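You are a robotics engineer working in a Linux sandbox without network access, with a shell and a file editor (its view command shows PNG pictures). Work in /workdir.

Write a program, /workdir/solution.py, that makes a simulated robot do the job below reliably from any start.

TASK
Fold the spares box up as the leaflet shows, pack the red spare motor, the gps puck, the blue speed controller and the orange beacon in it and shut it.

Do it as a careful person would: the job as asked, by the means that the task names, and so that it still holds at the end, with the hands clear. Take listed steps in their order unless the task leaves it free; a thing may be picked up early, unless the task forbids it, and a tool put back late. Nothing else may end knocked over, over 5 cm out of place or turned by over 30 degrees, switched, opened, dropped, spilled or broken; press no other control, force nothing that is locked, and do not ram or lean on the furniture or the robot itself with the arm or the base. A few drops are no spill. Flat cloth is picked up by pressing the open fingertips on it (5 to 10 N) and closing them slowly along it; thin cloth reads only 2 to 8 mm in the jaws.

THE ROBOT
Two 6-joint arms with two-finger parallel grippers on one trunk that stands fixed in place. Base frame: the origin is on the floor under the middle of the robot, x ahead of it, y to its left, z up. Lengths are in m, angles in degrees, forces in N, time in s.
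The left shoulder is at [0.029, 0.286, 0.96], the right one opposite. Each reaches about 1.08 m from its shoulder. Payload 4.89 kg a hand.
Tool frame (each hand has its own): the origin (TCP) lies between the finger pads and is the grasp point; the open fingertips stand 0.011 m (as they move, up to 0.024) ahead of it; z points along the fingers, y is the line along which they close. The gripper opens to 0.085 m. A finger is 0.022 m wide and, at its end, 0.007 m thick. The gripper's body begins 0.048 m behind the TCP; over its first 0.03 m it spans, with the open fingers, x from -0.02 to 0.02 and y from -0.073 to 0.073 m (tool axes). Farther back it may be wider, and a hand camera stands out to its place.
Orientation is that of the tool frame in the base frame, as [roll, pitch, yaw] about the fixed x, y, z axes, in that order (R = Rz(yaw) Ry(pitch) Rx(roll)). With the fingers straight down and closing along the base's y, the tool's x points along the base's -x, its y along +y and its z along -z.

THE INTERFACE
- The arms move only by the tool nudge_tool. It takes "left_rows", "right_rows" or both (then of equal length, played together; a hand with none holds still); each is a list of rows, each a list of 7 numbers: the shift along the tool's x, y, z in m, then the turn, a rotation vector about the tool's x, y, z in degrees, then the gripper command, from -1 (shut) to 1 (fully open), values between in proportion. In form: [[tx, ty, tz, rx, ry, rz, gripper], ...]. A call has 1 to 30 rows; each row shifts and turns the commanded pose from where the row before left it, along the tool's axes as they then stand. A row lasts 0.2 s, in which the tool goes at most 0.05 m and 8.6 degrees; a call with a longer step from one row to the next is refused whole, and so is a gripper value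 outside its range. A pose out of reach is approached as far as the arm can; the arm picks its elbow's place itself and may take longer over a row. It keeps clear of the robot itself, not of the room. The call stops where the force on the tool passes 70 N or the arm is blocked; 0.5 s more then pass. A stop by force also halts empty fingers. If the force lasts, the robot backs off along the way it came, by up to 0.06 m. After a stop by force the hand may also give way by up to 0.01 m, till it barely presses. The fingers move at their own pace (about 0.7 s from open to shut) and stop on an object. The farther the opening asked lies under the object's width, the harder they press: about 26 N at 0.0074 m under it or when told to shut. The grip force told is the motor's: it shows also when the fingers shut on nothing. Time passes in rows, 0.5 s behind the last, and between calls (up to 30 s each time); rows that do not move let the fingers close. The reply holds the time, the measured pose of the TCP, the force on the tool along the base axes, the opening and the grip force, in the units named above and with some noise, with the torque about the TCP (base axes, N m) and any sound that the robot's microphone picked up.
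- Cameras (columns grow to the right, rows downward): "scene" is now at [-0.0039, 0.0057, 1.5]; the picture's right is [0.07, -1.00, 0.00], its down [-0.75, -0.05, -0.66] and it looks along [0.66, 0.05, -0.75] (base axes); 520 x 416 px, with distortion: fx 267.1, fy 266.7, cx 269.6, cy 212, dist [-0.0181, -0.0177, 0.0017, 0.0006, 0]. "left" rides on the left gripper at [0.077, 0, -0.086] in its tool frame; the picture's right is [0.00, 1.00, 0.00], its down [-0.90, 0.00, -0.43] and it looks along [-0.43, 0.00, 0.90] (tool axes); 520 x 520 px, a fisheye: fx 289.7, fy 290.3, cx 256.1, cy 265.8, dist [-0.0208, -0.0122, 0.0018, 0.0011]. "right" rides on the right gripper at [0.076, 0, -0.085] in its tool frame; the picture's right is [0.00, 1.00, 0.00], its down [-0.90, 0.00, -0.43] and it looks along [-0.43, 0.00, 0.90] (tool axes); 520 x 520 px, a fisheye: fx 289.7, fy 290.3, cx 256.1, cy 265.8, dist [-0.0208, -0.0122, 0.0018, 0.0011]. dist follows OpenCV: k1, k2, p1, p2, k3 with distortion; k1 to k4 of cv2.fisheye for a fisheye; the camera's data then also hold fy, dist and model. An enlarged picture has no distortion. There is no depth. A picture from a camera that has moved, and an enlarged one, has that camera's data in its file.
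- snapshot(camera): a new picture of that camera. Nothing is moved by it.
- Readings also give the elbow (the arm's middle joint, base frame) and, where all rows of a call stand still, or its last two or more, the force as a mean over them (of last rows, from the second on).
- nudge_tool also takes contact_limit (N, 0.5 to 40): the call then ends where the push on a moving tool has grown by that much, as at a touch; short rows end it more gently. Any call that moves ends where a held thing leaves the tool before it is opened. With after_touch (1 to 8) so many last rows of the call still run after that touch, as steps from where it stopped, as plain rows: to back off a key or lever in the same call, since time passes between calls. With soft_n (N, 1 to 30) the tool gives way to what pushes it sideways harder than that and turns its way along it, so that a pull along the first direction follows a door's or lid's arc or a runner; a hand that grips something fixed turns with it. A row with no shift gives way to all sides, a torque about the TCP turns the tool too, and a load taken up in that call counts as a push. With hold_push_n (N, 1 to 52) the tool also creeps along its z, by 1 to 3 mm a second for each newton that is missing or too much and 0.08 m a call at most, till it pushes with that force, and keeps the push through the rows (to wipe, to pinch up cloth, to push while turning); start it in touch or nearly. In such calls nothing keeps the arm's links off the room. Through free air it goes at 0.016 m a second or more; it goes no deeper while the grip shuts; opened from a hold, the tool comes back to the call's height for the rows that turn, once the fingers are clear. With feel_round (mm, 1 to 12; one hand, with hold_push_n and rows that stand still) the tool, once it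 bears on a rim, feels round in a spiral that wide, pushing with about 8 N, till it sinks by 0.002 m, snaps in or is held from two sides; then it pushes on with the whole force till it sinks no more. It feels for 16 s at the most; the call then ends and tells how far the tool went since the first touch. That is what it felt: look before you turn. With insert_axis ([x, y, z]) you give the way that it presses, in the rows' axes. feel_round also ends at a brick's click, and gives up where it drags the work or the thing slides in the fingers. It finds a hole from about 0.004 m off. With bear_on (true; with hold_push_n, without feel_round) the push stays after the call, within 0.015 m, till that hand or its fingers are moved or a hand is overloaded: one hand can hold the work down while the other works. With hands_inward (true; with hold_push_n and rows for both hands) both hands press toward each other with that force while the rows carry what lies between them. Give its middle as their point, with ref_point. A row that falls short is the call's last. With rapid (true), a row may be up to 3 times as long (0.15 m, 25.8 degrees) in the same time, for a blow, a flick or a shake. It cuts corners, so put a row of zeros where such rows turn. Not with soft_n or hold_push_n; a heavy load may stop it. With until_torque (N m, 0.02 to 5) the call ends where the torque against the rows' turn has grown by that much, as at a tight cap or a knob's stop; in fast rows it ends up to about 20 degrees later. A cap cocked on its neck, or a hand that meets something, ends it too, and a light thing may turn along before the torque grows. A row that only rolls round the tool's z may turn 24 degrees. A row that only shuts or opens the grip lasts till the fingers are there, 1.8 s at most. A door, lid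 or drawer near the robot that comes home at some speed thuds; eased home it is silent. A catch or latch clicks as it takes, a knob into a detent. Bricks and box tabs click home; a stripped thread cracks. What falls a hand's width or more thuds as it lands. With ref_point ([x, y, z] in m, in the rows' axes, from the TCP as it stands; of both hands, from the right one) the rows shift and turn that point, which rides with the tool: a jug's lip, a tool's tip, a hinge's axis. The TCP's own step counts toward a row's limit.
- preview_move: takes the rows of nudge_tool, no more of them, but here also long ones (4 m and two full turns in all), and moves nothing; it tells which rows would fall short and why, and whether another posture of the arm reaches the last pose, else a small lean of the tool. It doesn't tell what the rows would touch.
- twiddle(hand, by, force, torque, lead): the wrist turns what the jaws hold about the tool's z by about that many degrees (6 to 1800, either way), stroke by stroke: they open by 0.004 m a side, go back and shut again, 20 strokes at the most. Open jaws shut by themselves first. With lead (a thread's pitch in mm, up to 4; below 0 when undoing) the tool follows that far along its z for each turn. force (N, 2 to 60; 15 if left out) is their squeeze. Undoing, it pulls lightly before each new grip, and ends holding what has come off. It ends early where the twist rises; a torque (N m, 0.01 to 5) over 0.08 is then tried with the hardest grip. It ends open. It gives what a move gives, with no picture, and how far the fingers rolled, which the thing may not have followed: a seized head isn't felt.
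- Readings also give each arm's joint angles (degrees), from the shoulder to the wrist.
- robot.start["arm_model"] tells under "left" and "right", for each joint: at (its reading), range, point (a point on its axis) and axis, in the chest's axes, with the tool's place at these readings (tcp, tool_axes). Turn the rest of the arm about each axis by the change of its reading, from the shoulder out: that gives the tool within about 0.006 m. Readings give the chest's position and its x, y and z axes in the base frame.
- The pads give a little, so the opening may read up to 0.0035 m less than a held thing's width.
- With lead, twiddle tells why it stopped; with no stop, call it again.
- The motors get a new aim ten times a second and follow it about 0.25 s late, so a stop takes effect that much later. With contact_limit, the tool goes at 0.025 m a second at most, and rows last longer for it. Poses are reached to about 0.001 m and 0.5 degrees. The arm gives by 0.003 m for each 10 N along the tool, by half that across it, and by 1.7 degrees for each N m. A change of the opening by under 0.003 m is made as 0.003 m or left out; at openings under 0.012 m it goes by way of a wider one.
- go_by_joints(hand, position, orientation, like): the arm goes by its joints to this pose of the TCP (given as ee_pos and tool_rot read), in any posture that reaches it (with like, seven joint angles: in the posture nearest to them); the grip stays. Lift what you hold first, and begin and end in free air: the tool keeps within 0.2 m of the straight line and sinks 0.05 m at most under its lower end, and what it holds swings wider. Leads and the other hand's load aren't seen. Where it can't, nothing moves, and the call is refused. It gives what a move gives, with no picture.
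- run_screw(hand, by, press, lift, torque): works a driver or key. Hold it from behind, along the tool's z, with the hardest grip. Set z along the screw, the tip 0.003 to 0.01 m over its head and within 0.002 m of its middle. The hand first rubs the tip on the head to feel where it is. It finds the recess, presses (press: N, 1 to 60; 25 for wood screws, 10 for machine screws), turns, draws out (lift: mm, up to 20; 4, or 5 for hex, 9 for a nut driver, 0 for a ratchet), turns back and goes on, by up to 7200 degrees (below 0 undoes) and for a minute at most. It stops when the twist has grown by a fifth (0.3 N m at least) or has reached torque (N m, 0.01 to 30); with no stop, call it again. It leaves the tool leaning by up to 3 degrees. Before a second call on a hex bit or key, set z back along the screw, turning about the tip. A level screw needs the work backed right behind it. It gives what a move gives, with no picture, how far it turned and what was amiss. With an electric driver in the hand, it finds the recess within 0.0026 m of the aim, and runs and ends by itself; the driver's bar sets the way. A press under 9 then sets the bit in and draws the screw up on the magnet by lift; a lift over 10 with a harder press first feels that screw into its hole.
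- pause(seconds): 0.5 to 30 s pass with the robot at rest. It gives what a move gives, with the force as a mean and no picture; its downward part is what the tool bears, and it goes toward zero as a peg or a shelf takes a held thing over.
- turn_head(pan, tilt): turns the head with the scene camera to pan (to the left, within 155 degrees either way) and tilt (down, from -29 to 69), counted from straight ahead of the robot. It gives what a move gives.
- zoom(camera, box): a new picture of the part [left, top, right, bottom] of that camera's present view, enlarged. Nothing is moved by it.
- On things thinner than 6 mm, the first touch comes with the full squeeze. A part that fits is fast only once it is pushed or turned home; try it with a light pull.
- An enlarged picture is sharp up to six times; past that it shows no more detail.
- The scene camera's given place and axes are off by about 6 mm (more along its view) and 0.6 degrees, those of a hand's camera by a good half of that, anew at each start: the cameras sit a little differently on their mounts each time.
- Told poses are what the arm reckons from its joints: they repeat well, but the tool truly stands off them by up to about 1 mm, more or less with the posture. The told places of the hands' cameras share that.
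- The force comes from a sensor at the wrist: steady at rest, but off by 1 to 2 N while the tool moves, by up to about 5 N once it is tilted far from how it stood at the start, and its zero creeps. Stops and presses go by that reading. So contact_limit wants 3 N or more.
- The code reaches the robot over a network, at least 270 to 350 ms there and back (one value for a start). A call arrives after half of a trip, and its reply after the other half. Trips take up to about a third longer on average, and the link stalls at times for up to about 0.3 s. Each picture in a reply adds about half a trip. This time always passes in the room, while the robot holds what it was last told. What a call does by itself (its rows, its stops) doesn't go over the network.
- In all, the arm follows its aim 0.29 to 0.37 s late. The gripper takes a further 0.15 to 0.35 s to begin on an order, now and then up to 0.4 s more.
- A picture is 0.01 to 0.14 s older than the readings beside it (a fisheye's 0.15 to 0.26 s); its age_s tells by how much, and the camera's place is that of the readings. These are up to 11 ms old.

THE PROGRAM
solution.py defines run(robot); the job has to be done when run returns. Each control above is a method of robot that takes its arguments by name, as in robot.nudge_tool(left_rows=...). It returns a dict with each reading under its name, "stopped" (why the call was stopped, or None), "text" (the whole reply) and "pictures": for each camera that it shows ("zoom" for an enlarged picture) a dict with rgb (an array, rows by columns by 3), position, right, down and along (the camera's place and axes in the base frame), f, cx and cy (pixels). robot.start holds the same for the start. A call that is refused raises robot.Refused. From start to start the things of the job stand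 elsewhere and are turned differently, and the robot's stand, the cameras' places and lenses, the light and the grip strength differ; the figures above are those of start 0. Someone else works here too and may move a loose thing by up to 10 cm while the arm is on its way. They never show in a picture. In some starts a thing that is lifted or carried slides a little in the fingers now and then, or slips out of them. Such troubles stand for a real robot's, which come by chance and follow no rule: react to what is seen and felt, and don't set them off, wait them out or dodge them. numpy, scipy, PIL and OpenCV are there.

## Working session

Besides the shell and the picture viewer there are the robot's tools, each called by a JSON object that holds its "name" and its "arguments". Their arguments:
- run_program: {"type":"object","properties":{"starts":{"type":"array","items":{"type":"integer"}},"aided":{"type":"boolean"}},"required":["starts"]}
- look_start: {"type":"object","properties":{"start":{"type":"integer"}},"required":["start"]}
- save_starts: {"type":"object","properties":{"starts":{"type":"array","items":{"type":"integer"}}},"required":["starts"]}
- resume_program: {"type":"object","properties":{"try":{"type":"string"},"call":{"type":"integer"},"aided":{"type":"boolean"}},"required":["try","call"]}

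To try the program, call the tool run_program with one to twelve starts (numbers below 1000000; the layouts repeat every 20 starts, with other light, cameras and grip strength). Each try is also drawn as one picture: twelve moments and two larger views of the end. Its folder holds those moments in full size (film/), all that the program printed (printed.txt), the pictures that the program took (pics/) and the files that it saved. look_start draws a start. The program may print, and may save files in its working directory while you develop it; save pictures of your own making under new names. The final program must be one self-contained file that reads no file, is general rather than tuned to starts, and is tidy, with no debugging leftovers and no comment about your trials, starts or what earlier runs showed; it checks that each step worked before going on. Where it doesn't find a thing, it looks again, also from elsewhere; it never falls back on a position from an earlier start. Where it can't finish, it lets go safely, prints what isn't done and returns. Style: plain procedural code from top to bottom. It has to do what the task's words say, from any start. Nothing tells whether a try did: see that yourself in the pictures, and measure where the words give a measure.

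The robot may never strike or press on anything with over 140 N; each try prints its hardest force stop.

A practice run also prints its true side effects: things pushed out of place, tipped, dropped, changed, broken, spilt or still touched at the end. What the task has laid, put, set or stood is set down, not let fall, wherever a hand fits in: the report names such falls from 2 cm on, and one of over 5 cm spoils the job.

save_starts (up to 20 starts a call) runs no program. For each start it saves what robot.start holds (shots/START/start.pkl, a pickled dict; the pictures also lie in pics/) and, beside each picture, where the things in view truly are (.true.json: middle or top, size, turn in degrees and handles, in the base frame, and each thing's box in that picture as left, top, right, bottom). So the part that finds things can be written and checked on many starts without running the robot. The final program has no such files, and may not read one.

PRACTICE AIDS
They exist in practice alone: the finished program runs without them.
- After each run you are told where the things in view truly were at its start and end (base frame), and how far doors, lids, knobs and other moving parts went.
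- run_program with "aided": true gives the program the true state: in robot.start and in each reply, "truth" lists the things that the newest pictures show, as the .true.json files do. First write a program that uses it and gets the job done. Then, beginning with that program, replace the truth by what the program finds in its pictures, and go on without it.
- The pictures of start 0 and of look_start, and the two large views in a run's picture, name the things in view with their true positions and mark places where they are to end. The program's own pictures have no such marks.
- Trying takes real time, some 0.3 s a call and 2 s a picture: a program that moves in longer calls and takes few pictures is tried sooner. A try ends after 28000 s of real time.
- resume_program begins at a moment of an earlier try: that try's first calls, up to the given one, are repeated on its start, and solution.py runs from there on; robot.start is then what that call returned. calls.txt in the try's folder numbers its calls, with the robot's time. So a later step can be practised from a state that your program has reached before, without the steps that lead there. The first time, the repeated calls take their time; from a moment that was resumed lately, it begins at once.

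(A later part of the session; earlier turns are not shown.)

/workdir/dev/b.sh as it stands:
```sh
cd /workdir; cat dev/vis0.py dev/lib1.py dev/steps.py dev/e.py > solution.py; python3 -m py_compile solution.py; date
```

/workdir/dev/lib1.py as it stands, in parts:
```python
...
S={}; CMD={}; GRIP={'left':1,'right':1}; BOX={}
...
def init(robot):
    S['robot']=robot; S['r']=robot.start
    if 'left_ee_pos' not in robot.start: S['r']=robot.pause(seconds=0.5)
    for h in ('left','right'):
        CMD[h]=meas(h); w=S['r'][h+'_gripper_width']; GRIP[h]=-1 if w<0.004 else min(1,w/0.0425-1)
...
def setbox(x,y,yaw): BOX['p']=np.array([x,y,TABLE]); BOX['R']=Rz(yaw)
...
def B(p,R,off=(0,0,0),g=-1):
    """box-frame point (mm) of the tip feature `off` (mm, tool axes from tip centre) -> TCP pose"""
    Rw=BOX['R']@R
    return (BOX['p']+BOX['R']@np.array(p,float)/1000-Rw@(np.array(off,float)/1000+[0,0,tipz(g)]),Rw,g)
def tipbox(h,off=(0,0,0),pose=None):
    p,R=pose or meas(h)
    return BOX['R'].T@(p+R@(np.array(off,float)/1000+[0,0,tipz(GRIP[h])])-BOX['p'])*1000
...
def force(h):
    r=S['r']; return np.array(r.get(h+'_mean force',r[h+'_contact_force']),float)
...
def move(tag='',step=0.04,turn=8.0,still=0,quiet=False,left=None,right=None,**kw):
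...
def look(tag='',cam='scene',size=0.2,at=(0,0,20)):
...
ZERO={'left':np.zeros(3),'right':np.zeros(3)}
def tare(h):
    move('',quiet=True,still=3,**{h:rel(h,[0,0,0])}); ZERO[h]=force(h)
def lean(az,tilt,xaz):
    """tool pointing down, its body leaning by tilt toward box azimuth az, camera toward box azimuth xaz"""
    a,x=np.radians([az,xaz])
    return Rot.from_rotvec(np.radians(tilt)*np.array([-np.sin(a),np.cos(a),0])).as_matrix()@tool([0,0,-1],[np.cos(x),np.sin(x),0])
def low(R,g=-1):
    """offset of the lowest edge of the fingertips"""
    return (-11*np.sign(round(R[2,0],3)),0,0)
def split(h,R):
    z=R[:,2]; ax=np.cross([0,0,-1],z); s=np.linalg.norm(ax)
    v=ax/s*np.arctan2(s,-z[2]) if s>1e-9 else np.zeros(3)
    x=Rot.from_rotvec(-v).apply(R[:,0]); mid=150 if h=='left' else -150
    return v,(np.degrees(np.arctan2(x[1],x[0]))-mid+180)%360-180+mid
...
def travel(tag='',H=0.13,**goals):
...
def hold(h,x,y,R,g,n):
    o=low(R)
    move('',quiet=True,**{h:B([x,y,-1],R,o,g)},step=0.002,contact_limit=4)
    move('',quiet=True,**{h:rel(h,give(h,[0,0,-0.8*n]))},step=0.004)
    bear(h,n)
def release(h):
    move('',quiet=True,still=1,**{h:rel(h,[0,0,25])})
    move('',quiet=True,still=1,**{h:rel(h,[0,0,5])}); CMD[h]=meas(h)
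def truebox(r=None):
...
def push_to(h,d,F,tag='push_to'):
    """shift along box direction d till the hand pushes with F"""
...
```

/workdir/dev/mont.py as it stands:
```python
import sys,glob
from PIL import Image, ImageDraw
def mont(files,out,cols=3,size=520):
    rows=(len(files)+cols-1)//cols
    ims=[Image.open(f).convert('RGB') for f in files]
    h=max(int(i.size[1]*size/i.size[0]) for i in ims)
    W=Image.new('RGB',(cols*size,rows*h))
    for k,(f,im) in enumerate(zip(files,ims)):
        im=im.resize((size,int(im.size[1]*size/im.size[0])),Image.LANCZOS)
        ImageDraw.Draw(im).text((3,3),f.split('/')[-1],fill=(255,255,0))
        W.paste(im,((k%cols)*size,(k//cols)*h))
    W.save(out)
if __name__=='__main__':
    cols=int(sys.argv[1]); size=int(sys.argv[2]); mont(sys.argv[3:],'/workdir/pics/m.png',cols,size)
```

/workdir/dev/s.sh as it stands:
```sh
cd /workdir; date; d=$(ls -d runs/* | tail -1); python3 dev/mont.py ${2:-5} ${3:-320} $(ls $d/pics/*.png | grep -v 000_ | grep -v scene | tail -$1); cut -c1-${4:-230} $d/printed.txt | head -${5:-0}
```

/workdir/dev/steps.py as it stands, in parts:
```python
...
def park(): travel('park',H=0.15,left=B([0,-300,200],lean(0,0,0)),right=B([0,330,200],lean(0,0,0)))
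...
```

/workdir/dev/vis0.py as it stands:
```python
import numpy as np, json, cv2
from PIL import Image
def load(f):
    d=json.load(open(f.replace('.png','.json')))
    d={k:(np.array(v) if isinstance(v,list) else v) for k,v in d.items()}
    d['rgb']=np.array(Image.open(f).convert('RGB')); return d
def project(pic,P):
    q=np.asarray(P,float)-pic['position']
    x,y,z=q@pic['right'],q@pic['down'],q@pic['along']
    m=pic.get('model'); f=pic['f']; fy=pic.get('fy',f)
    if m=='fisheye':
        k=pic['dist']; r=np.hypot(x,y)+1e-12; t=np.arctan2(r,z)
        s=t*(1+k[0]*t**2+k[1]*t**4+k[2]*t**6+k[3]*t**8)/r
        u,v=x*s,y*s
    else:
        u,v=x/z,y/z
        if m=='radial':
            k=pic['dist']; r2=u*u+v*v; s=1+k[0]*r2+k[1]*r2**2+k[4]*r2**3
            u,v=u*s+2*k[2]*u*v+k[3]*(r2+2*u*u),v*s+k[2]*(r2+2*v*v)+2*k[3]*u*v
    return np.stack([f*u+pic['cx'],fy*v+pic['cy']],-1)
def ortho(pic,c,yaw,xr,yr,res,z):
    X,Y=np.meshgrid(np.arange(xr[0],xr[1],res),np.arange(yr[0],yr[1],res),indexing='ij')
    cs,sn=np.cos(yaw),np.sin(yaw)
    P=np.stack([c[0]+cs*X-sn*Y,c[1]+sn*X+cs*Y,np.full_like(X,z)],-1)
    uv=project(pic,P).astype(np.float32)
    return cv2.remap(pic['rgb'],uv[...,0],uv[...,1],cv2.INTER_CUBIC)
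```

View /workdir/pics/m.png

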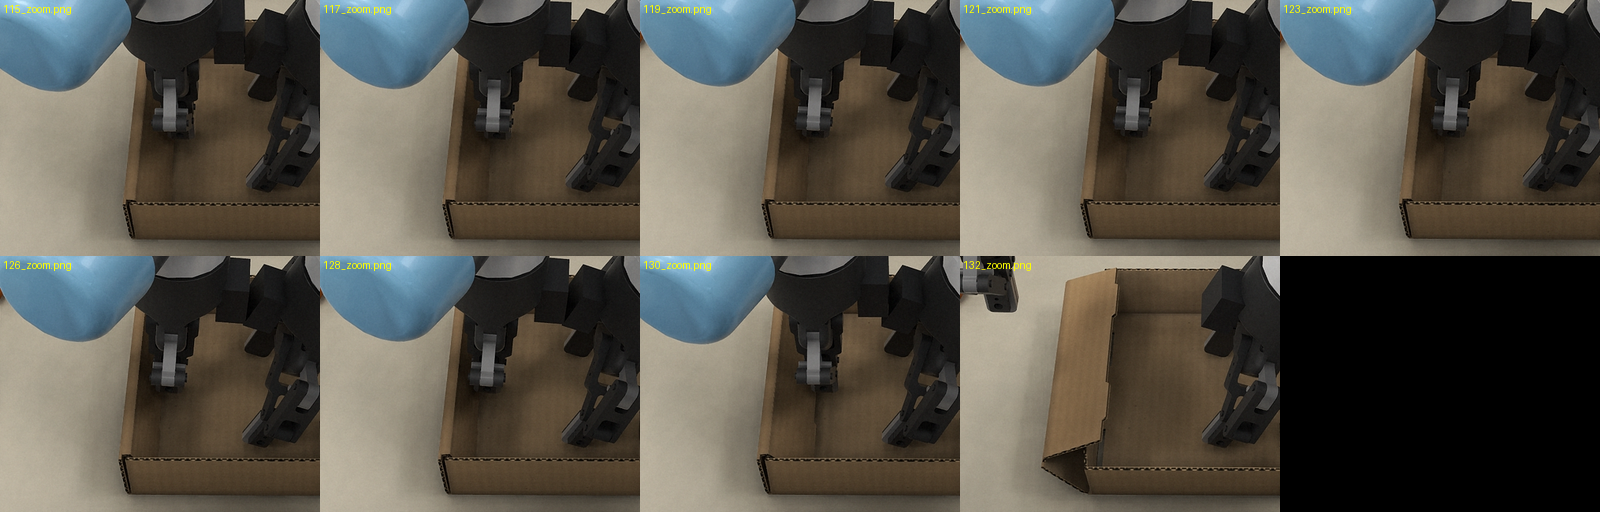

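```bash
cd /workdir; cat > dev/e.py <<'E'
def run(robot):
    init(robot); setbox(0.5315,0.0715,-176.4)
    L=lambda s:look(s,size=0.13,at=(0,-60,30))
    o=(11,0,0)
    for y,zz,l in ((-55,19,-2),(-60,20,-3),(-64,22,-3),(-68,24,-3),(-71,25,-3),(-71,21,-3),(-71,17,-3)):
        move('pull',left=B([0,y,zz],lean(-90,l,-90),o),step=0.003,turn=3,still=3); L('y%d'%y)
    move('off',left=B([0,-50,20],lean(-90,0,-90),o),step=0.01,still=3); L('off')
    move('off',left=[B([0,-50,90],lean(-90,0,-90),o),B([0,-150,120],lean(-90,0,-90),o)],still=3); L('off')
E
sh dev/b.sh
```

```text
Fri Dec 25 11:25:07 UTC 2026
```

{"name": "resume_program", "arguments": {"try": "025_start2", "call": 82, "aided": true}}

```text
start 2: the program ran to its end; ended at 240 s after 19 calls; force stops 0; side effects: spares box is still touched; picture: runs/027_start2/film.png
truly, at the start (base frame, m): spares box middle [0.529, 0.071, 0.741], turned -176.0 degrees; red spare motor middle [0.662, -0.229, 0.751], turned 39.0 degrees; spares box inside top [0.529, 0.069, 0.743], turned -176.0 degrees; gps puck middle [0.754, -0.094, 0.749], turned -155.0 degrees; blue speed controller middle [0.755, 0.121, 0.748], turned 7.0 degrees; orange beacon middle [0.639, 0.31, 0.749], turned -103.0 degrees; spares box lid flap middle [0.548, -0.217, 0.741], turned to 0.0 degrees (shut 90.0, open 0.0); spares box left lid wing middle [0.647, -0.122, 0.741], turned to 0.0 degrees (shut 90.0, open 0.0); spares box lid middle [0.542, -0.126, 0.741], turned to 0.0 degrees (shut 90.0, open 0.0); spares box left front ear middle [0.638, 0.18, 0.741], turned to -0.0 degrees (shut 90.0, open 0.0); spares box left back ear middle [0.651, -0.022, 0.741], turned to 0.0 degrees (shut 90.0, open 0.0);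 gps mast middle [0.827, 0.667, 0.79], turned 90.0 degrees; spares box inner wall middle [0.519, 0.227, 0.741], turned to 0.0 degrees (shut 90.0, open 0.0); spares box right lid wing middle [0.436, -0.136, 0.741], turned to 0.0 degrees (shut 90.0, open 0.0); spares box wall top middle [0.521, 0.2, 0.741], turned to -0.0 degrees (shut 90.0, open 0.0); spares box back wall middle [0.536, -0.03, 0.741], turned to -0.0 degrees (shut 90.0, open 0.0)
truly, at the end (base frame, m): spares box middle [0.533, 0.077, 0.741], turned -176.0 degrees; spares box inside top [0.533, 0.075, 0.743], turned -176.0 degrees; blue speed controller middle [0.755, 0.121, 0.748], turned 7.0 degrees; orange beacon middle [0.639, 0.31, 0.749], turned -103.0 degrees; spares box back wall middle [0.539, -0.024, 0.741], turned to 0.2 degrees (shut 90.0, open 0.0); spares box right back ear middle [0.469, -0.001, 0.77], turned to 89.8 degrees (shut 90.0, open 0.0); spares box left back ear middle [0.606, 0.008, 0.77], turned to 89.8 degrees (shut 90.0, open 0.0); spares box inner wall middle [0.527, 0.161, 0.8], turned to 39.8 degrees (shut 90.0, open 0.0); spares box right side middle [0.437, 0.07, 0.766], turned to 80.6 degrees (shut 90.0, open 0.0); spares box left side middle [0.628, 0.083, 0.766], turned to 80.7 degrees (shut 90.0, open 0.0); spares box wall top middle [0.526, 0.182, 0.784], turned to 55.4 degrees (shut 90.0, open 0.0); spares box front wall middle [0.526, 0.168, 0.761], turned to 52.1 degrees (shut 90.0, open 0.0); spares box right front ear middle [0.461, 0.148, 0.77], turned to 84.2 degrees (shut 90.0, open 0.0); spares box left front ear middle [0.594, 0.157, 0.77], turned to 83.5 degrees (shut 90.0, open 0.0); spares box lid middle [0.546, -0.12, 0.742], turned to -0.2 degrees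 (shut 90.0, open 0.0); spares box right lid wing middle [0.441, -0.13, 0.742], turned to 0.2 degrees (shut 90.0, open 0.0)
truly, parts that move: spares box lid flap turns from 90 (shut) to 0 (open) degrees: 0 at the start, 0 to 0 on the way, 0 at the end; spares box left lid wing turns from 90 (shut) to 0 (open) degrees: 0 at the start, 0 to 0.1 on the way, 0.1 at the end; spares box lid turns from 90 (shut) to 0 (open) degrees: 0 at the start, -0.2 to 0 on the way, -0.2 at the end; spares box left front ear turns from 90 (shut) to 0 (open) degrees: -0 at the start, -0 to 83.5 on the way, 83.5 at the end; spares box left back ear turns from 90 (shut) to 0 (open) degrees: 0 at the start, 0 to 89.8 on the way, 89.8 at the end; spares box inner wall turns from 90 (shut) to 0 (open) degrees: 0 at the start, 0 to 69.9 on the way, 39.8 at the end; spares box right lid wing turns from 90 (shut) to 0 (open) degrees: 0 at the start, 0 to 0.2 on the way, 0.2 at the end; spares box wall top turns from 90 (shut) to 0 (open) degrees: -0 at the start, -0 to 94.5 on the way, 55.4 at the end
[1] pull |l 0.9,-43.4,17.2 e 0.9,0.7,-1.4 F -0.7,4.9,0.6 w0
[3] L y-55: sides 90/90 fe ?/90 be 90/90 front 89/94/62 box 532,72,741 y-176 t0
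[4] pull |l 1.3,-47.2,18.3 e 1.2,1.7,-1.1 F 2.2,8.9,0.6 w0
[5] L y-60: sides 90/90 fe ?/90 be 90/90 front 89/94/66 box 532,73,741 y-176 t0
[6] pull |l 1.4,-49.3,20.9 e 1.4,3.5,-0.5 F -0.6,13.8,-0.5 w0
[7] L y-64: sides 90/90 fe ?/90 be 90/90 front 89/94/66 box 532,74,741 y-176 t0
[8] pull |l 1.0,-51.8,23.0 e 1.0,4.9,-0.4 F -0.3,18.8,-1.4 w0
[9] L y-68: sides 90/90 fe ?/90 be 90/90 front 89/94/67 box 532,75,741 y-176 t0
[10] pull |l 1.0,-53.5,23.3 e 1.0,6.1,-1.1 F -0.3,22.0,-1.6 w0
[11] L y-71: sides 90/90 fe ?/90 be 90/90 front 89/92/68 box 532,76,741 y-176 t0
[12] pull |l 1.0,-53.9,23.3 e 1.0,5.8,2.9 F 2.1,18.8,7.9 w0
[13] L y-71: sides 90/90 fe ?/90 be 90/90 front 89/92/69 box 532,77,741 y-176 t0
[14] pull |l 0.7,-54.1,22.9 e 0.8,5.7,6.5 F 4.2,18.1,17.3 w0
[15] L y-71: sides 90/90 fe ?/90 be 90/90 front 89/92/70 box 532,77,741 y-176 t0
[16] off |l 0.1,-39.6,19.7 e 0.2,-0.6,-0.3 F 0.4,-1.1,2.1 w0
[17] L off: sides 89/89 fe ?/89 be 90/90 front 88/87/58 box 533,77,741 y-176 t0
[18] off |l -0.5,-139.0,119.2 e -0.5,0.1,-0.8 F 0.1,-0.1,0.5 w0
[19] L off: sides 81/81 fe 84/84 be 90/90 front 52/55/40 box 533,77,741 y-176 t0
```

```bash
cd /workdir; cat > dev/e.py <<'E'
def run(robot):
    init(robot); setbox(0.5315,0.0715,-176.4)
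    L=lambda s:look(s,size=0.13,at=(0,-60,30))
    o=(11,0,0)
    for y,zz,l in ((-50,14,-2),(-54,11,-3),(-60,10,-3),(-66,10,-3),(-71,11,-3),(-76,12,-3),(-81,12,-3),(-86,12,-3)):
        move('pull',left=B([0,y,zz],lean(-90,l,-90),o),step=0.003,turn=3,still=3); L('y%d'%y)
    move('off',left=B([0,-50,20],lean(-90,0,-90),o),step=0.01,still=3); L('off')
    move('off',left=[B([0,-50,90],lean(-90,0,-90),o),B([0,-150,120],lean(-90,0,-90),o)],still=3); L('off')
E
sh dev/b.sh
```

```text
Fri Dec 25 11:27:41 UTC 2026
```

{"name": "resume_program", "arguments": {"try": "025_start2", "call": 82, "aided": true}}

```text
start 2: the program ran to its end; ended at 242 s after 21 calls; force stops 0; side effects: spares box is still touched; picture: runs/028_start2/film.png
truly, at the start (base frame, m): spares box middle [0.529, 0.071, 0.741], turned -176.0 degrees; red spare motor middle [0.662, -0.229, 0.751], turned 39.0 degrees; spares box inside top [0.529, 0.069, 0.743], turned -176.0 degrees; gps puck middle [0.754, -0.094, 0.749], turned -155.0 degrees; blue speed controller middle [0.755, 0.121, 0.748], turned 7.0 degrees; orange beacon middle [0.639, 0.31, 0.749], turned -103.0 degrees; spares box lid flap middle [0.548, -0.217, 0.741], turned to 0.0 degrees (shut 90.0, open 0.0); spares box left lid wing middle [0.647, -0.122, 0.741], turned to 0.0 degrees (shut 90.0, open 0.0); spares box lid middle [0.542, -0.126, 0.741], turned to 0.0 degrees (shut 90.0, open 0.0); spares box left front ear middle [0.638, 0.18, 0.741], turned to -0.0 degrees (shut 90.0, open 0.0); spares box left back ear middle [0.651, -0.022, 0.741], turned to 0.0 degrees (shut 90.0, open 0.0); gps mast middle [0.827, 0.667, 0.79], turned 90.0 degrees; spares box inner wall middle [0.519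, 0.227, 0.741], turned to 0.0 degrees (shut 90.0, open 0.0); spares box right lid wing middle [0.436, -0.136, 0.741], turned to 0.0 degrees (shut 90.0, open 0.0); spares box wall top middle [0.521, 0.2, 0.741], turned to -0.0 degrees (shut 90.0, open 0.0); spares box back wall middle [0.536, -0.03, 0.741], turned to -0.0 degrees (shut 90.0, open 0.0)
truly, at the end (base frame, m): spares box middle [0.533, 0.078, 0.741], turned -176.0 degrees; spares box inside top [0.533, 0.076, 0.743], turned -176.0 degrees; blue speed controller middle [0.755, 0.121, 0.748], turned 7.0 degrees; orange beacon middle [0.639, 0.31, 0.749], turned -103.0 degrees; spares box back wall middle [0.54, -0.023, 0.742], turned to 0.3 degrees (shut 90.0, open 0.0); spares box right back ear middle [0.474, 0.001, 0.766], turned to 89.7 degrees (shut 90.0, open 0.0); spares box left back ear middle [0.602, 0.009, 0.766], turned to 89.7 degrees (shut 90.0, open 0.0); spares box right side middle [0.441, 0.072, 0.766], turned to 89.1 degrees (shut 90.0, open 0.0); spares box inner wall middle [0.528, 0.148, 0.768], turned to 99.8 degrees (shut 90.0, open 0.0); spares box left side middle [0.624, 0.085, 0.766], turned to 89.2 degrees (shut 90.0, open 0.0); spares box front wall middle [0.527, 0.155, 0.766], turned to 89.5 degrees (shut 90.0, open 0.0); spares box wall top middle [0.528, 0.151, 0.791], turned to 79.2 degrees (shut 90.0, open 0.0); spares box right front ear middle [0.465, 0.147, 0.766], turned to 89.6 degrees (shut 90.0, open 0.0); spares box lid middle [0.546, -0.119, 0.742], turned to -0.3 degrees (shut 90.0, open 0.0); spares box right lid wing middle [0.441, -0.129, 0.742], turned to 0.2 degrees (shut 90.0, open 0.0); spares box left lid wing middle [0.652, -0.114, 0.742], turned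 to 0.1 degrees (shut 90.0, open 0.0)
truly, parts that move: spares box lid flap turns from 90 (shut) to 0 (open) degrees: 0 at the start, 0 to 0 on the way, 0 at the end; spares box left lid wing turns from 90 (shut) to 0 (open) degrees: 0 at the start, 0 to 0.1 on the way, 0.1 at the end; spares box lid turns from 90 (shut) to 0 (open) degrees: 0 at the start, -0.4 to 0 on the way, -0.3 at the end; spares box left front ear turns from 90 (shut) to 0 (open) degrees: -0 at the start, -0 to -0 on the way, -0 at the end; spares box left back ear turns from 90 (shut) to 0 (open) degrees: 0 at the start, 0 to 89.8 on the way, 89.7 at the end; spares box inner wall turns from 90 (shut) to 0 (open) degrees: 0 at the start, 0 to 105.2 on the way, 99.8 at the end; spares box right lid wing turns from 90 (shut) to 0 (open) degrees: 0 at the start, 0 to 0.2 on the way, 0.2 at the end; spares box wall top turns from 90 (shut) to 0 (open) degrees: -0 at the start, -0 to 97.2 on the way, 79.2 at the end
[1] pull |l -0.5,-39.4,16.1 e -0.3,-0.8,2.5 F 0.4,-1.2,9.3 w0
[3] L y-50: sides 90/90 fe ?/90 be 90/90 front 88/96/55 box 532,72,741 y-176 t0
[4] pull |l 0.1,-43.1,12.5 e 0.2,-0.6,2.1 F -1.2,-1.3,8.2 w0
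[5] L y-54: sides 90/90 be 90/90 front 89/97/61 box 532,72,741 y-176 t0
[6] pull |l -0.1,-45.3,12.2 e 0.0,3.3,2.8 F -2.3,14.5,5.6 w0
[7] L y-60: sides 90/90 be 90/90 front 89/96/63 box 532,73,741 y-176 t0
[8] pull |l 0.3,-48.0,12.0 e 0.4,6.5,2.6 F -1.1,23.6,6.9 w0
[9] L y-66: sides 90/90 fe ?/90 be 90/90 front 89/95/65 box 532,76,741 y-176 t0
[10] pull |l -0.0,-53.4,13.5 e 0.1,6.2,3.1 F -0.9,21.8,7.4 w0
[11] L y-71: sides 90/90 fe ?/90 be 90/90 front 89/84/81 box 532,77,741 y-176 t0
[12] pull |l 0.1,-59.1,13.9 e 0.2,5.5,2.5 F -2.1,22.2,5.2 w0
[13] L y-76: sides 90/90 fe ?/90 be 90/90 front 89/72/100 box 532,78,741 y-176 t0
[14] pull |l 0.3,-64.5,13.3 e 0.4,5.1,1.9 F 0.2,20.2,4.7 w0
[15] L y-81: sides 90/90 fe ?/90 be 90/90 front 90/75/105 box 532,78,741 y-176 t0
[16] pull |l -0.1,-65.5,13.2 e 0.0,8.8,1.8 F 1.1,31.6,3.8 w0
[17] L y-86: sides 90/90 fe ?/90 be 90/90 front 90/77/103 box 532,79,741 y-176 t0
[18] off |l 0.1,-40.3,19.7 e 0.2,-1.4,-0.3 F 0.2,-3.1,0.3 w0
[19] L off: sides 89/89 fe ?/90 be 90/90 front 90/79/100 box 533,79,741 y-176 t0
[20] off |l -0.0,-139.1,119.7 e 0.1,0.0,-0.3 F -0.3,-0.1,0.3 w0
[21] L off: sides 89/89 fe ?/90 be 90/90 front 90/79/100 box 533,78,741 y-176 t0
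```

```bash
cd /workdir; tail -3 runs/028_start2/calls.txt; cat > dev/e.py <<'E'
def run(robot):
    init(robot); setbox(0.5328,0.078,-176.4)
    L=lambda s:look(s,size=0.13,at=(0,-60,30))
    L('a')
    R=lean(0,0,-90)
    move('over',left=B([0,-73,62],R),still=3); ZERO['left']=force('left')
    for z in (52,49,46,43):
        move('press',left=B([0,-73,z],R),step=0.002,still=3); L('z%d'%z)
        print([l for l in S['r']['text'].split('\n') if 'icro' in l or 'ound' in l])
    move('off',left=B([0,-73,80],R),still=3); L('off')
    release('right')
    park(); truebox()
    look('end',size=0.13)
    travel('v',H=0.15,left=B([0,0,110],lean(0,0,90)))
    look('v',cam='left')
E
sh dev/b.sh
```

```text
101 238.7 s zoom
102 241.7 s nudge_tool
103 242.0 s zoom
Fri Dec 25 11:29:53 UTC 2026
```

{"name": "resume_program", "arguments": {"try": "028_start2", "call": 102, "aided": true}}

```text
start 2: the program ran to its end; ended at 272 s after 20 calls; force stops 0; side effects: none; picture: runs/029_start2/film.png
truly, at the start (base frame, m): spares box middle [0.529, 0.071, 0.741], turned -176.0 degrees; red spare motor middle [0.662, -0.229, 0.751], turned 39.0 degrees; spares box inside top [0.529, 0.069, 0.743], turned -176.0 degrees; gps puck middle [0.754, -0.094, 0.749], turned -155.0 degrees; blue speed controller middle [0.755, 0.121, 0.748], turned 7.0 degrees; orange beacon middle [0.639, 0.31, 0.749], turned -103.0 degrees; spares box lid flap middle [0.548, -0.217, 0.741], turned to 0.0 degrees (shut 90.0, open 0.0); spares box left lid wing middle [0.647, -0.122, 0.741], turned to 0.0 degrees (shut 90.0, open 0.0); spares box lid middle [0.542, -0.126, 0.741], turned to 0.0 degrees (shut 90.0, open 0.0); spares box left front ear middle [0.638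, 0.18, 0.741], turned to -0.0 degrees (shut 90.0, open 0.0); spares box left back ear middle [0.651, -0.022, 0.741], turned to 0.0 degrees (shut 90.0, open 0.0); gps mast middle [0.827, 0.667, 0.79], turned 90.0 degrees; spares box inner wall middle [0.519, 0.227, 0.741], turned to 0.0 degrees (shut 90.0, open 0.0); spares box right lid wing middle [0.436, -0.136, 0.741], turned to 0.0 degrees (shut 90.0, open 0.0); spares box wall top middle [0.521, 0.2, 0.741], turned to -0.0 degrees (shut 90.0, open 0.0); spares box back wall middle [0.536, -0.03, 0.741], turned to -0.0 degrees (shut 90.0, open 0.0)
truly, at the end (base frame, m): spares box middle [0.533, 0.077, 0.741], turned -176.0 degrees; red spare motor middle [0.662, -0.229, 0.751], turned 39.0 degrees; spares box inside top [0.533, 0.075, 0.743], turned -176.0 degrees; gps puck middle [0.754, -0.094, 0.749], turned -155.0 degrees; blue speed controller middle [0.755, 0.121, 0.748], turned 7.0 degrees; orange beacon middle [0.639, 0.31, 0.749], turned -103.0 degrees; spares box wall top middle [0.528, 0.15, 0.791], turned to 88.5 degrees (shut 90.0, open 0.0); spares box inner wall middle [0.528, 0.146, 0.767], turned to 90.7 degrees (shut 90.0, open 0.0); spares box front wall middle [0.528, 0.154, 0.766], turned to 89.4 degrees (shut 90.0, open 0.0); spares box left side middle [0.625, 0.083, 0.766], turned to 89.1 degrees (shut 90.0, open 0.0); spares box right side middle [0.441, 0.071, 0.766], turned to 89.1 degrees (shut 90.0, open 0.0); spares box left front ear middle [0.59, 0.154, 0.766], turned to 89.6 degrees (shut 90.0, open 0.0); spares box right front ear middle [0.465, 0.146, 0.766], turned to 89.6 degrees (shut 90.0, open 0.0); spares box left back ear middle [0.602, 0.008, 0.766], turned to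 89.7 degrees (shut 90.0, open 0.0); spares box right back ear middle [0.474, -0.001, 0.766], turned to 89.7 degrees (shut 90.0, open 0.0); spares box back wall middle [0.54, -0.024, 0.742], turned to 0.1 degrees (shut 90.0, open 0.0)
truly, parts that move: spares box lid flap turns from 90 (shut) to 0 (open) degrees: 0 at the start, 0 to 0 on the way, 0 at the end; spares box left lid wing turns from 90 (shut) to 0 (open) degrees: 0 at the start, 0 to 0.1 on the way, 0.1 at the end; spares box lid turns from 90 (shut) to 0 (open) degrees: 0 at the start, -0.4 to 0 on the way, -0.2 at the end; spares box left front ear turns from 90 (shut) to 0 (open) degrees: -0 at the start, -0 to 89.6 on the way, 89.6 at the end; spares box left back ear turns from 90 (shut) to 0 (open) degrees: 0 at the start, 0 to 89.8 on the way, 89.7 at the end; spares box inner wall turns from 90 (shut) to 0 (open) degrees: 0 at the start, 0 to 105.2 on the way, 90.7 at the end; spares box right lid wing turns from 90 (shut) to 0 (open) degrees: 0 at the start, 0 to 0.2 on the way, 0.2 at the end; spares box wall top turns from 90 (shut) to 0 (open) degrees: -0 at the start, -0 to 97.2 on the way, 88.5 at the end
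[2] L a: sides 89/89 fe ?/90 be 90/90 front 90/79/100 box 533,78,741 y-176 t0
[3] over |l 0.1,-73.6,62.0 e 0.1,-0.7,-0.0 F -0.1,0.4,0.3 w0
[4] press |l 0.1,-73.4,52.9 e 0.1,-0.5,0.9 F 0.7,-0.5,1.6 w0 ## heard: click, click
[5] L z52: sides 89/89 fe ?/90 be 90/90 front 90/80/99 box 533,78,741 y-176 t0
[]
[6] press |l 0.0,-73.2,52.7 e -0.0,-0.3,3.7 F 3.5,-1.0,9.1 w0
[7] L z49: sides 89/89 fe ?/90 be 90/90 front 90/80/99 box 533,78,741 y-176 t0
[]
[8] press |l -0.0,-72.5,52.0 e -0.1,0.4,6.0 F 5.1,-1.3,15.7 w0
[9] L z46: sides 89/89 fe ?/90 be 90/90 front 90/85/94 box 533,78,741 y-176 t0
[]
[10] press |l -0.1,-72.3,51.6 e -0.1,0.6,8.6 F 6.9,-0.3,23.6 w0
[11] L z43: sides 89/89 fe ?/90 be 90/90 front 90/88/91 box 533,78,741 y-176 t0
[]
[12] off |l -0.2,-73.9,79.7 e -0.2,-1.0,-0.3 F 0.4,-0.1,0.6 w0
[13] L off: sides 89/89 fe ?/90 be 90/90 front 89/88/91 box 533,78,741 y-176 t0
[16] park |l -0.6,-300.5,199.7 e -0.6,-0.6,-0.3 F -0.0,0.4,-0.2 w0 |r -0.3,329.9,200.3 e -0.3,-0.0,0.3 F 0.3,-0.1,-0.2 w0
[17] L pose: sides 89/? be 90/90 front 89/88/91 box 533,77,741 y-176 t0
box 0.5329 0.0769 -176.12 8
[18] L end: sides 89/? fe ?/90 be 90/90 front 89/88/91 box 533,77,741 y-176 t0
[19] v |l 0.2,-0.6,110.1 e 0.1,-0.6,0.1 F 0.0,-0.0,0.7 w0
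[20] L v: sides 89/89 fe ?/90 be 90/90 front 89/88/91 box 533,77,741 y-176 t0
```

```bash
sh /workdir/dev/s.sh 2 2 620 200 0
```

```text
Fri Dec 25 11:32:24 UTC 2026
```

View /workdir/pics/m.png

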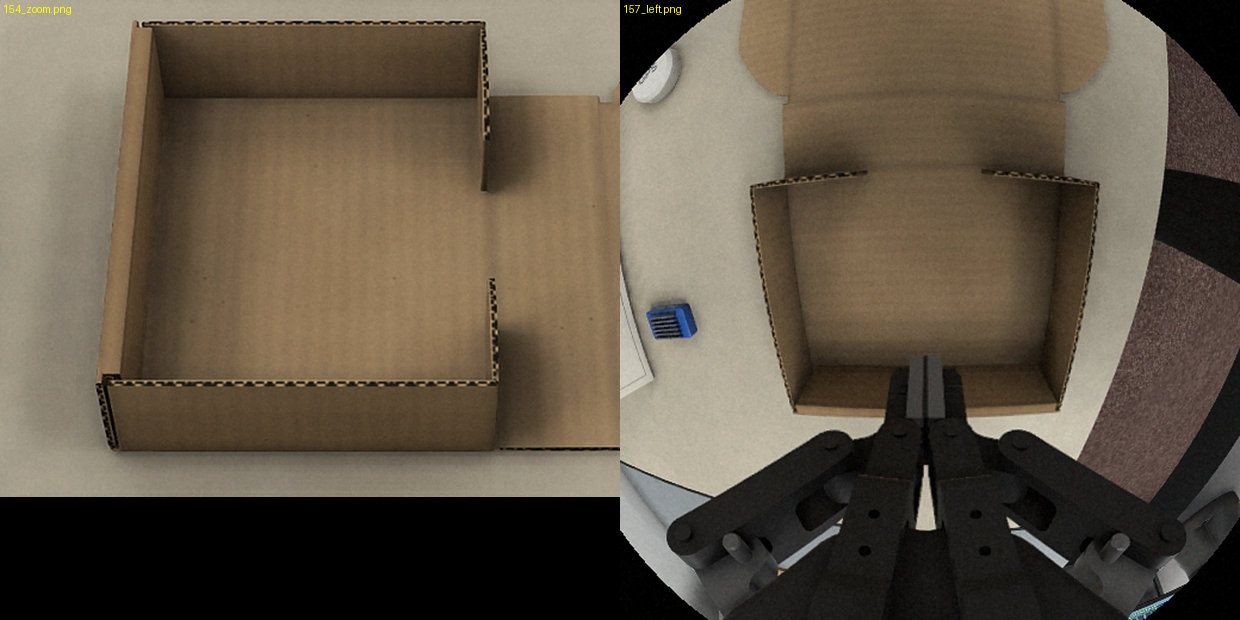

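View /workdir/pics/leaf.png

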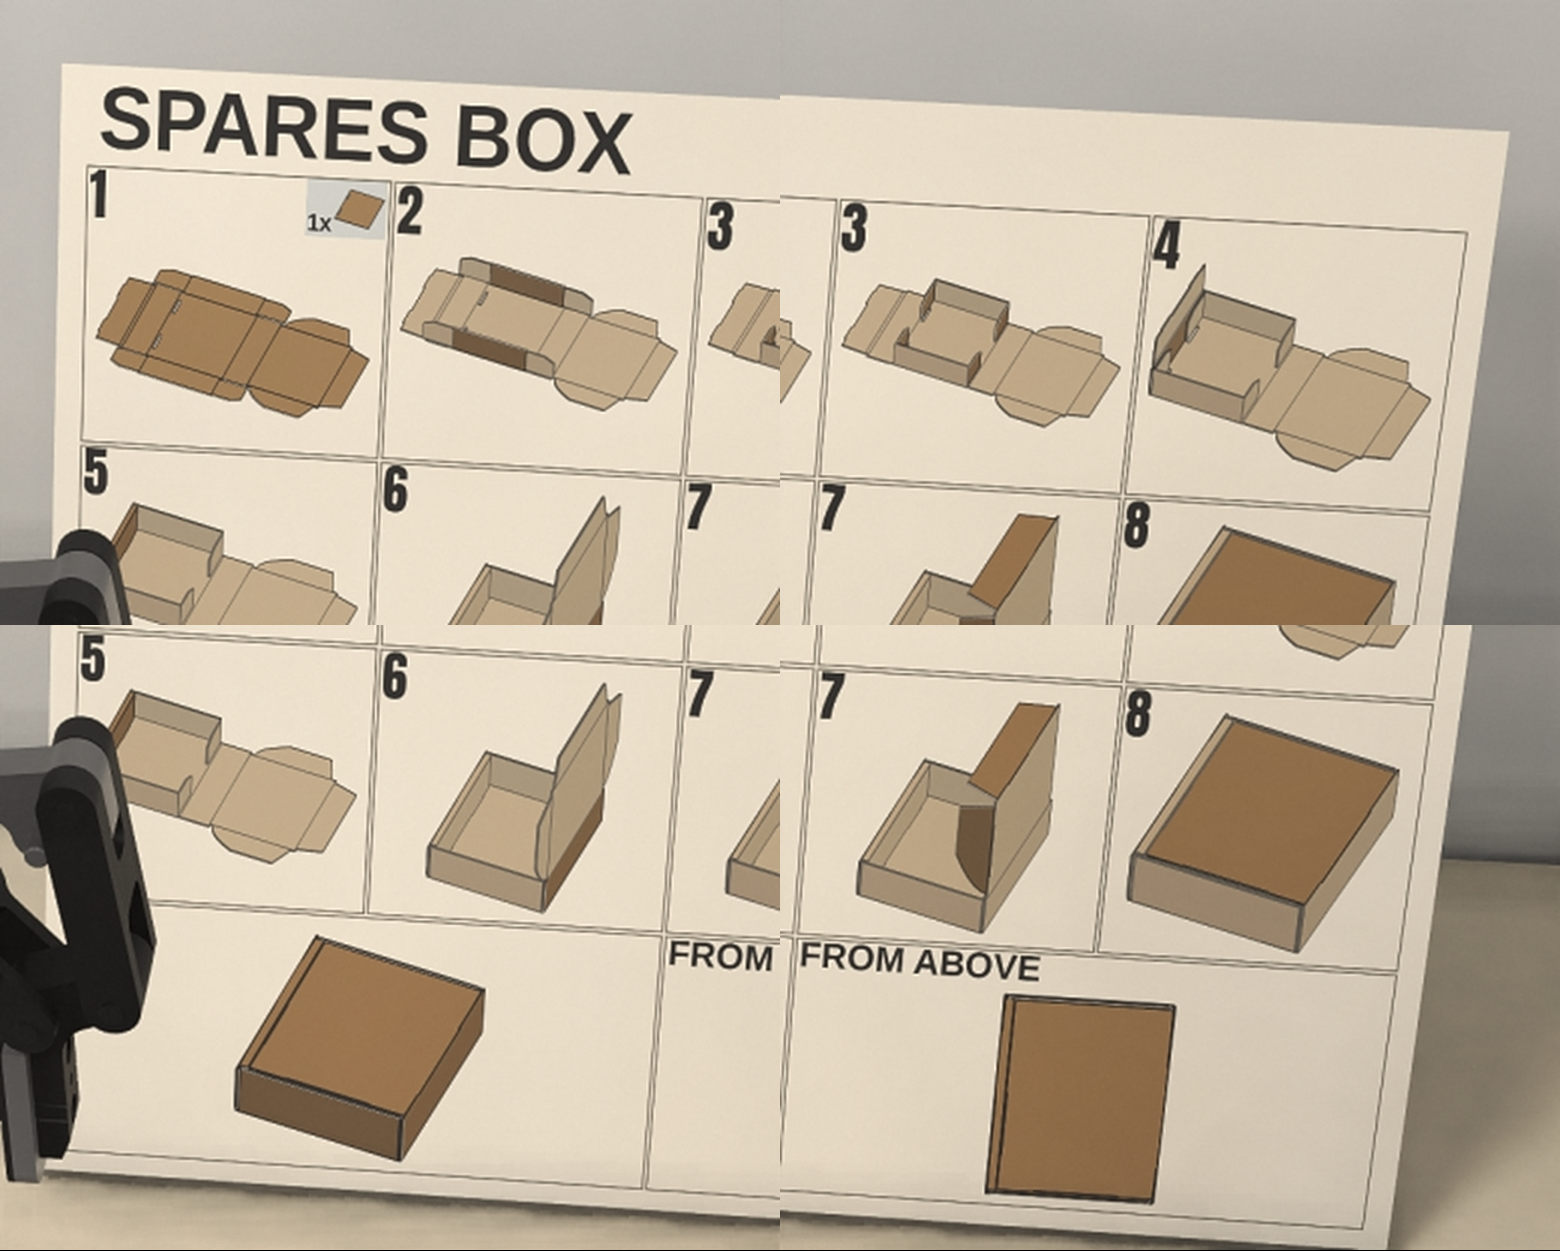

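```bash
cd /workdir; tail -6 runs/029_start2/calls.txt; cat >> dev/steps.py <<'E'
def edge_start(h,at,r,F,d):
    """fingertip down on the table outside an edge at radius r, then against it with F; gives table z and radius"""
    tare(h)
    move('table',**{h:at(0,r+9,-3)},step=0.002,contact_limit=3)
    z=tipbox(h)[2]
    move('edge',**{h:at(0,r-1,z)},step=0.003,still=3)
    return z,r-1-push_to(h,d,F)
def back(h,holder):
    Rh=lean(-90,25,-90); o=(-11,0,0)
    def at(t,r,z=0,l=0):
        t=np.radians(t); return B([0,76.6+r*np.cos(t),z+r*np.sin(t)],lean(90,l,90),o)
    travel('go',**{holder:B([0,-5,12],Rh,low(Rh),1),h:at(0,240.4,8)})
    hold(holder,0,-5,Rh,1,25)
    z,r=edge_start(h,at,231.4,7,[0,-1,0])
    move('lift',**{h:[at(t,r+dr,z,l) for t,dr,l in ((1,0,0),(2,0,0),(3.5,0,0),(5,0,0),(7,0,8),(9,0,16),(11,0,24),(13,0,32),(15,-1,40),(19,-4,40),(24,-8,40),(30,-12,40))]},still=2)
    look('30',size=0.22,at=(0,130,60))
    move('up',**{h:[at(t,rr,z,l) for t,rr,l in ((38,212,40),(46,205,40),(55,200,38),(65,200,32),(75,200,26),(85,200,20),(92,200,15))]},still=2)
    look('92',size=0.22,at=(0,100,80))
    return at
E
cat > dev/e.py <<'E'
def run(robot):
    init(robot); setbox(0.5329,0.0769,-176.2)
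    L=lambda s:look(s,size=0.22,at=(0,130,60))
    at=back('right','left')
    move('more',right=at(100,200,0,15),still=3); L('100')
    move('back',right=[at(t,200,0,l) for t,l in ((80,20),(60,35),(45,40))]+[at(40,260,0,30)],still=2); L('rest')
    R=lean(0,0,90)
    on=lambda t,r=160:B([0,76.6+r*np.cos(np.radians(t)),3+r*np.sin(np.radians(t))],R,(11,0,0))
    move('over',right=[B([0,290,230],R),B([0,170,230],R),on(62),on(50),on(35),on(20),on(10),on(5),on(0)],step=0.02,still=3); L('flat')
    move('up',right=[on(10),on(30),on(50),on(62)],step=0.02,still=3); L('short')
    move('down',right=[on(50),on(35),on(20),on(10),on(5),on(0)],step=0.02,still=3)
    S['r']=robot.pause(seconds=15)
    move('up',right=[on(10),on(30),on(50),on(62)],step=0.02,still=3); L('long')
E
sh dev/b.sh
```

```text
117 261.0 s nudge_tool
118 266.7 s nudge_tool
119 267.0 s zoom
120 267.6 s zoom
121 271.5 s nudge_tool
122 271.8 s snapshot
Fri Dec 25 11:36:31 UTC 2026
```

{"name": "resume_program", "arguments": {"try": "029_start2", "call": 118, "aided": true}}

```text
start 2: the program ran to its end; ended at 332 s after 24 calls; force stops 0; side effects: spares box is still touched; picture: runs/030_start2/film.png
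truly, at the start (base frame, m): spares box middle [0.529, 0.071, 0.741], turned -176.0 degrees; red spare motor middle [0.662, -0.229, 0.751], turned 39.0 degrees; spares box inside top [0.529, 0.069, 0.743], turned -176.0 degrees; gps puck middle [0.754, -0.094, 0.749], turned -155.0 degrees; blue speed controller middle [0.755, 0.121, 0.748], turned 7.0 degrees; orange beacon middle [0.639, 0.31, 0.749], turned -103.0 degrees; spares box lid flap middle [0.548, -0.217, 0.741], turned to 0.0 degrees (shut 90.0, open 0.0); spares box left lid wing middle [0.647, -0.122, 0.741], turned to 0.0 degrees (shut 90.0, open 0.0); spares box lid middle [0.542, -0.126, 0.741], turned to 0.0 degrees (shut 90.0, open 0.0); spares box left front ear middle [0.638, 0.18, 0.741], turned to -0.0 degrees (shut 90.0, open 0.0); spares box left back ear middle [0.651, -0.022, 0.741], turned to 0.0 degrees (shut 90.0, open 0.0); gps mast middle [0.827, 0.667, 0.79], turned 90.0 degrees; spares box inner wall middle [0.519, 0.227, 0.741], turned to 0.0 degrees (shut 90.0, open 0.0); spares box right lid wing middle [0.436, -0.136, 0.741], turned to 0.0 degrees (shut 90.0, open 0.0); spares box wall top middle [0.521, 0.2, 0.741], turned to -0.0 degrees (shut 90.0, open 0.0); spares box back wall middle [0.536, -0.03, 0.741], turned to -0.0 degrees (shut 90.0, open 0.0)
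truly, at the end (base frame, m): spares box middle [0.534, 0.077, 0.741], turned -176.0 degrees; red spare motor middle [0.662, -0.229, 0.751], turned 39.0 degrees; spares box inside top [0.534, 0.075, 0.743], turned -176.0 degrees; gps puck middle [0.754, -0.094, 0.749], turned -155.0 degrees; blue speed controller middle [0.755, 0.121, 0.748], turned 7.0 degrees; orange beacon middle [0.639, 0.31, 0.749], turned -103.0 degrees; spares box inner wall middle [0.529, 0.146, 0.767], turned to 90.7 degrees (shut 90.0, open 0.0); spares box front wall middle [0.528, 0.153, 0.766], turned to 89.4 degrees (shut 90.0, open 0.0); spares box wall top middle [0.528, 0.15, 0.791], turned to 88.5 degrees (shut 90.0, open 0.0); spares box right side middle [0.442, 0.07, 0.766], turned to 89.1 degrees (shut 90.0, open 0.0); spares box left side middle [0.625, 0.083, 0.766], turned to 89.1 degrees (shut 90.0, open 0.0); spares box right back ear middle [0.475, -0.001, 0.766], turned to 89.7 degrees (shut 90.0, open 0.0); spares box left back ear middle [0.603, 0.008, 0.766], turned to 89.7 degrees (shut 90.0, open 0.0); spares box back wall middle [0.541, -0.025, 0.741], turned to 0.1 degrees (shut 90.0, open 0.0); spares box lid middle [0.547, -0.12, 0.749], turned to 6.0 degrees (shut 90.0, open 0.0); spares box right lid wing middle [0.442, -0.13, 0.749], turned to 0.1 degrees (shut 90.0, open 0.0)
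truly, parts that move: spares box lid flap turns from 90 (shut) to 0 (open) degrees: 0 at the start, 0 to 19.5 on the way, 19.5 at the end; spares box left lid wing turns from 90 (shut) to 0 (open) degrees: 0 at the start, 0 to 0.1 on the way, 0.1 at the end; spares box lid turns from 90 (shut) to 0 (open) degrees: 0 at the start, -0.3 to 34.5 on the way, 6 at the end; spares box left front ear turns from 90 (shut) to 0 (open) degrees: -0 at the start, -0 to -0 on the way, -0 at the end; spares box left back ear turns from 90 (shut) to 0 (open) degrees: 0 at the start, 0 to 89.7 on the way, 89.7 at the end; spares box inner wall turns from 90 (shut) to 0 (open) degrees: 0 at the start, 0 to 99.9 on the way, 90.7 at the end; spares box right lid wing turns from 90 (shut) to 0 (open) degrees: 0 at the start, 0 to 0.2 on the way, 0.1 at the end; spares box wall top turns from 90 (shut) to 0 (open) degrees: -0 at the start, -0 to 88.5 on the way, 88.5 at the end
[1] go |l 2.0,3.8,16.2 e 2.0,-1.2,-0.5 F -0.1,0.6,1.3 w85 |r 0.2,328.7,8.5 e 0.1,0.6,0.5 F 0.4,0.1,-0.1 w0
[4] bear |l 1.2,3.8,6.8 e 1.2,-2.9,6.6 F 2.3,-6.0,23.8 w86
[6] table |r 0.4,328.1,0.4 e 0.3,0.1,0.0 F -0.3,0.2,-0.1 w0 STOP touch
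[7] edge |r 0.1,320.8,0.4 e 0.0,2.6,-0.0 F 0.5,6.4,-0.3 w0
[8] lift |r -0.8,278.7,105.4 e -0.8,4.5,2.9 F 2.1,12.7,8.8 w0
[10] L 30: sides 89/89 be 90/90 front 89/88/91 back 0/34/14 box 533,77,741 y-176 t0
[11] up |r -0.9,80.0,196.8 e -1.0,-0.2,-0.6 F -0.3,-0.4,-0.3 w0
[12] L 92: sides 89/89 be 90/90 front 89/88/91 back 0/26/? box 533,77,741 y-176 t0
[13] more |r -1.2,52.5,193.1 e -1.3,0.1,-1.0 F -0.5,-0.2,-0.4 w0
[14] L 100: sides 89/89 be 90/90 front 89/88/91 back 0/26/? box 533,77,741 y-176 t0
[15] back |r 0.1,284.7,160.6 e 0.2,-0.7,-1.0 F -0.1,0.1,-0.4 w0
[16] L rest: sides 89/89 be 90/90 front 89/88/91 back 0/26/20 box 533,77,741 y-176 t0
[17] over |r 0.1,225.7,2.8 e 0.1,0.1,-0.2 F -0.5,0.2,1.6 w0
[18] L flat: sides 89/89 be 90/90 front 89/88/91 back 0/-0/20 box 533,77,741 y-176 t0
[19] up |r -0.5,140.4,143.3 e -0.5,-0.3,-1.0 F -0.3,0.3,0.1 w0
[20] L short: sides 89/89 be 90/90 front 89/88/91 back 0/8/? box 533,77,741 y-176 t0
[21] down |r 0.1,225.4,3.2 e 0.0,-0.2,0.2 F -0.4,0.2,0.7 w0
[22] up |r -0.7,140.2,144.2 e -0.7,-0.6,-0.1 F -0.4,-0.1,-0.5 w0
[23] L long: sides 89/89 be 90/90 front 89/88/91 back 0/6/? box 534,77,741 y-176 t0
```

```bash
sh /workdir/dev/s.sh 7 4 380 200 0
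```

```text
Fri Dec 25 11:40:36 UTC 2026
```

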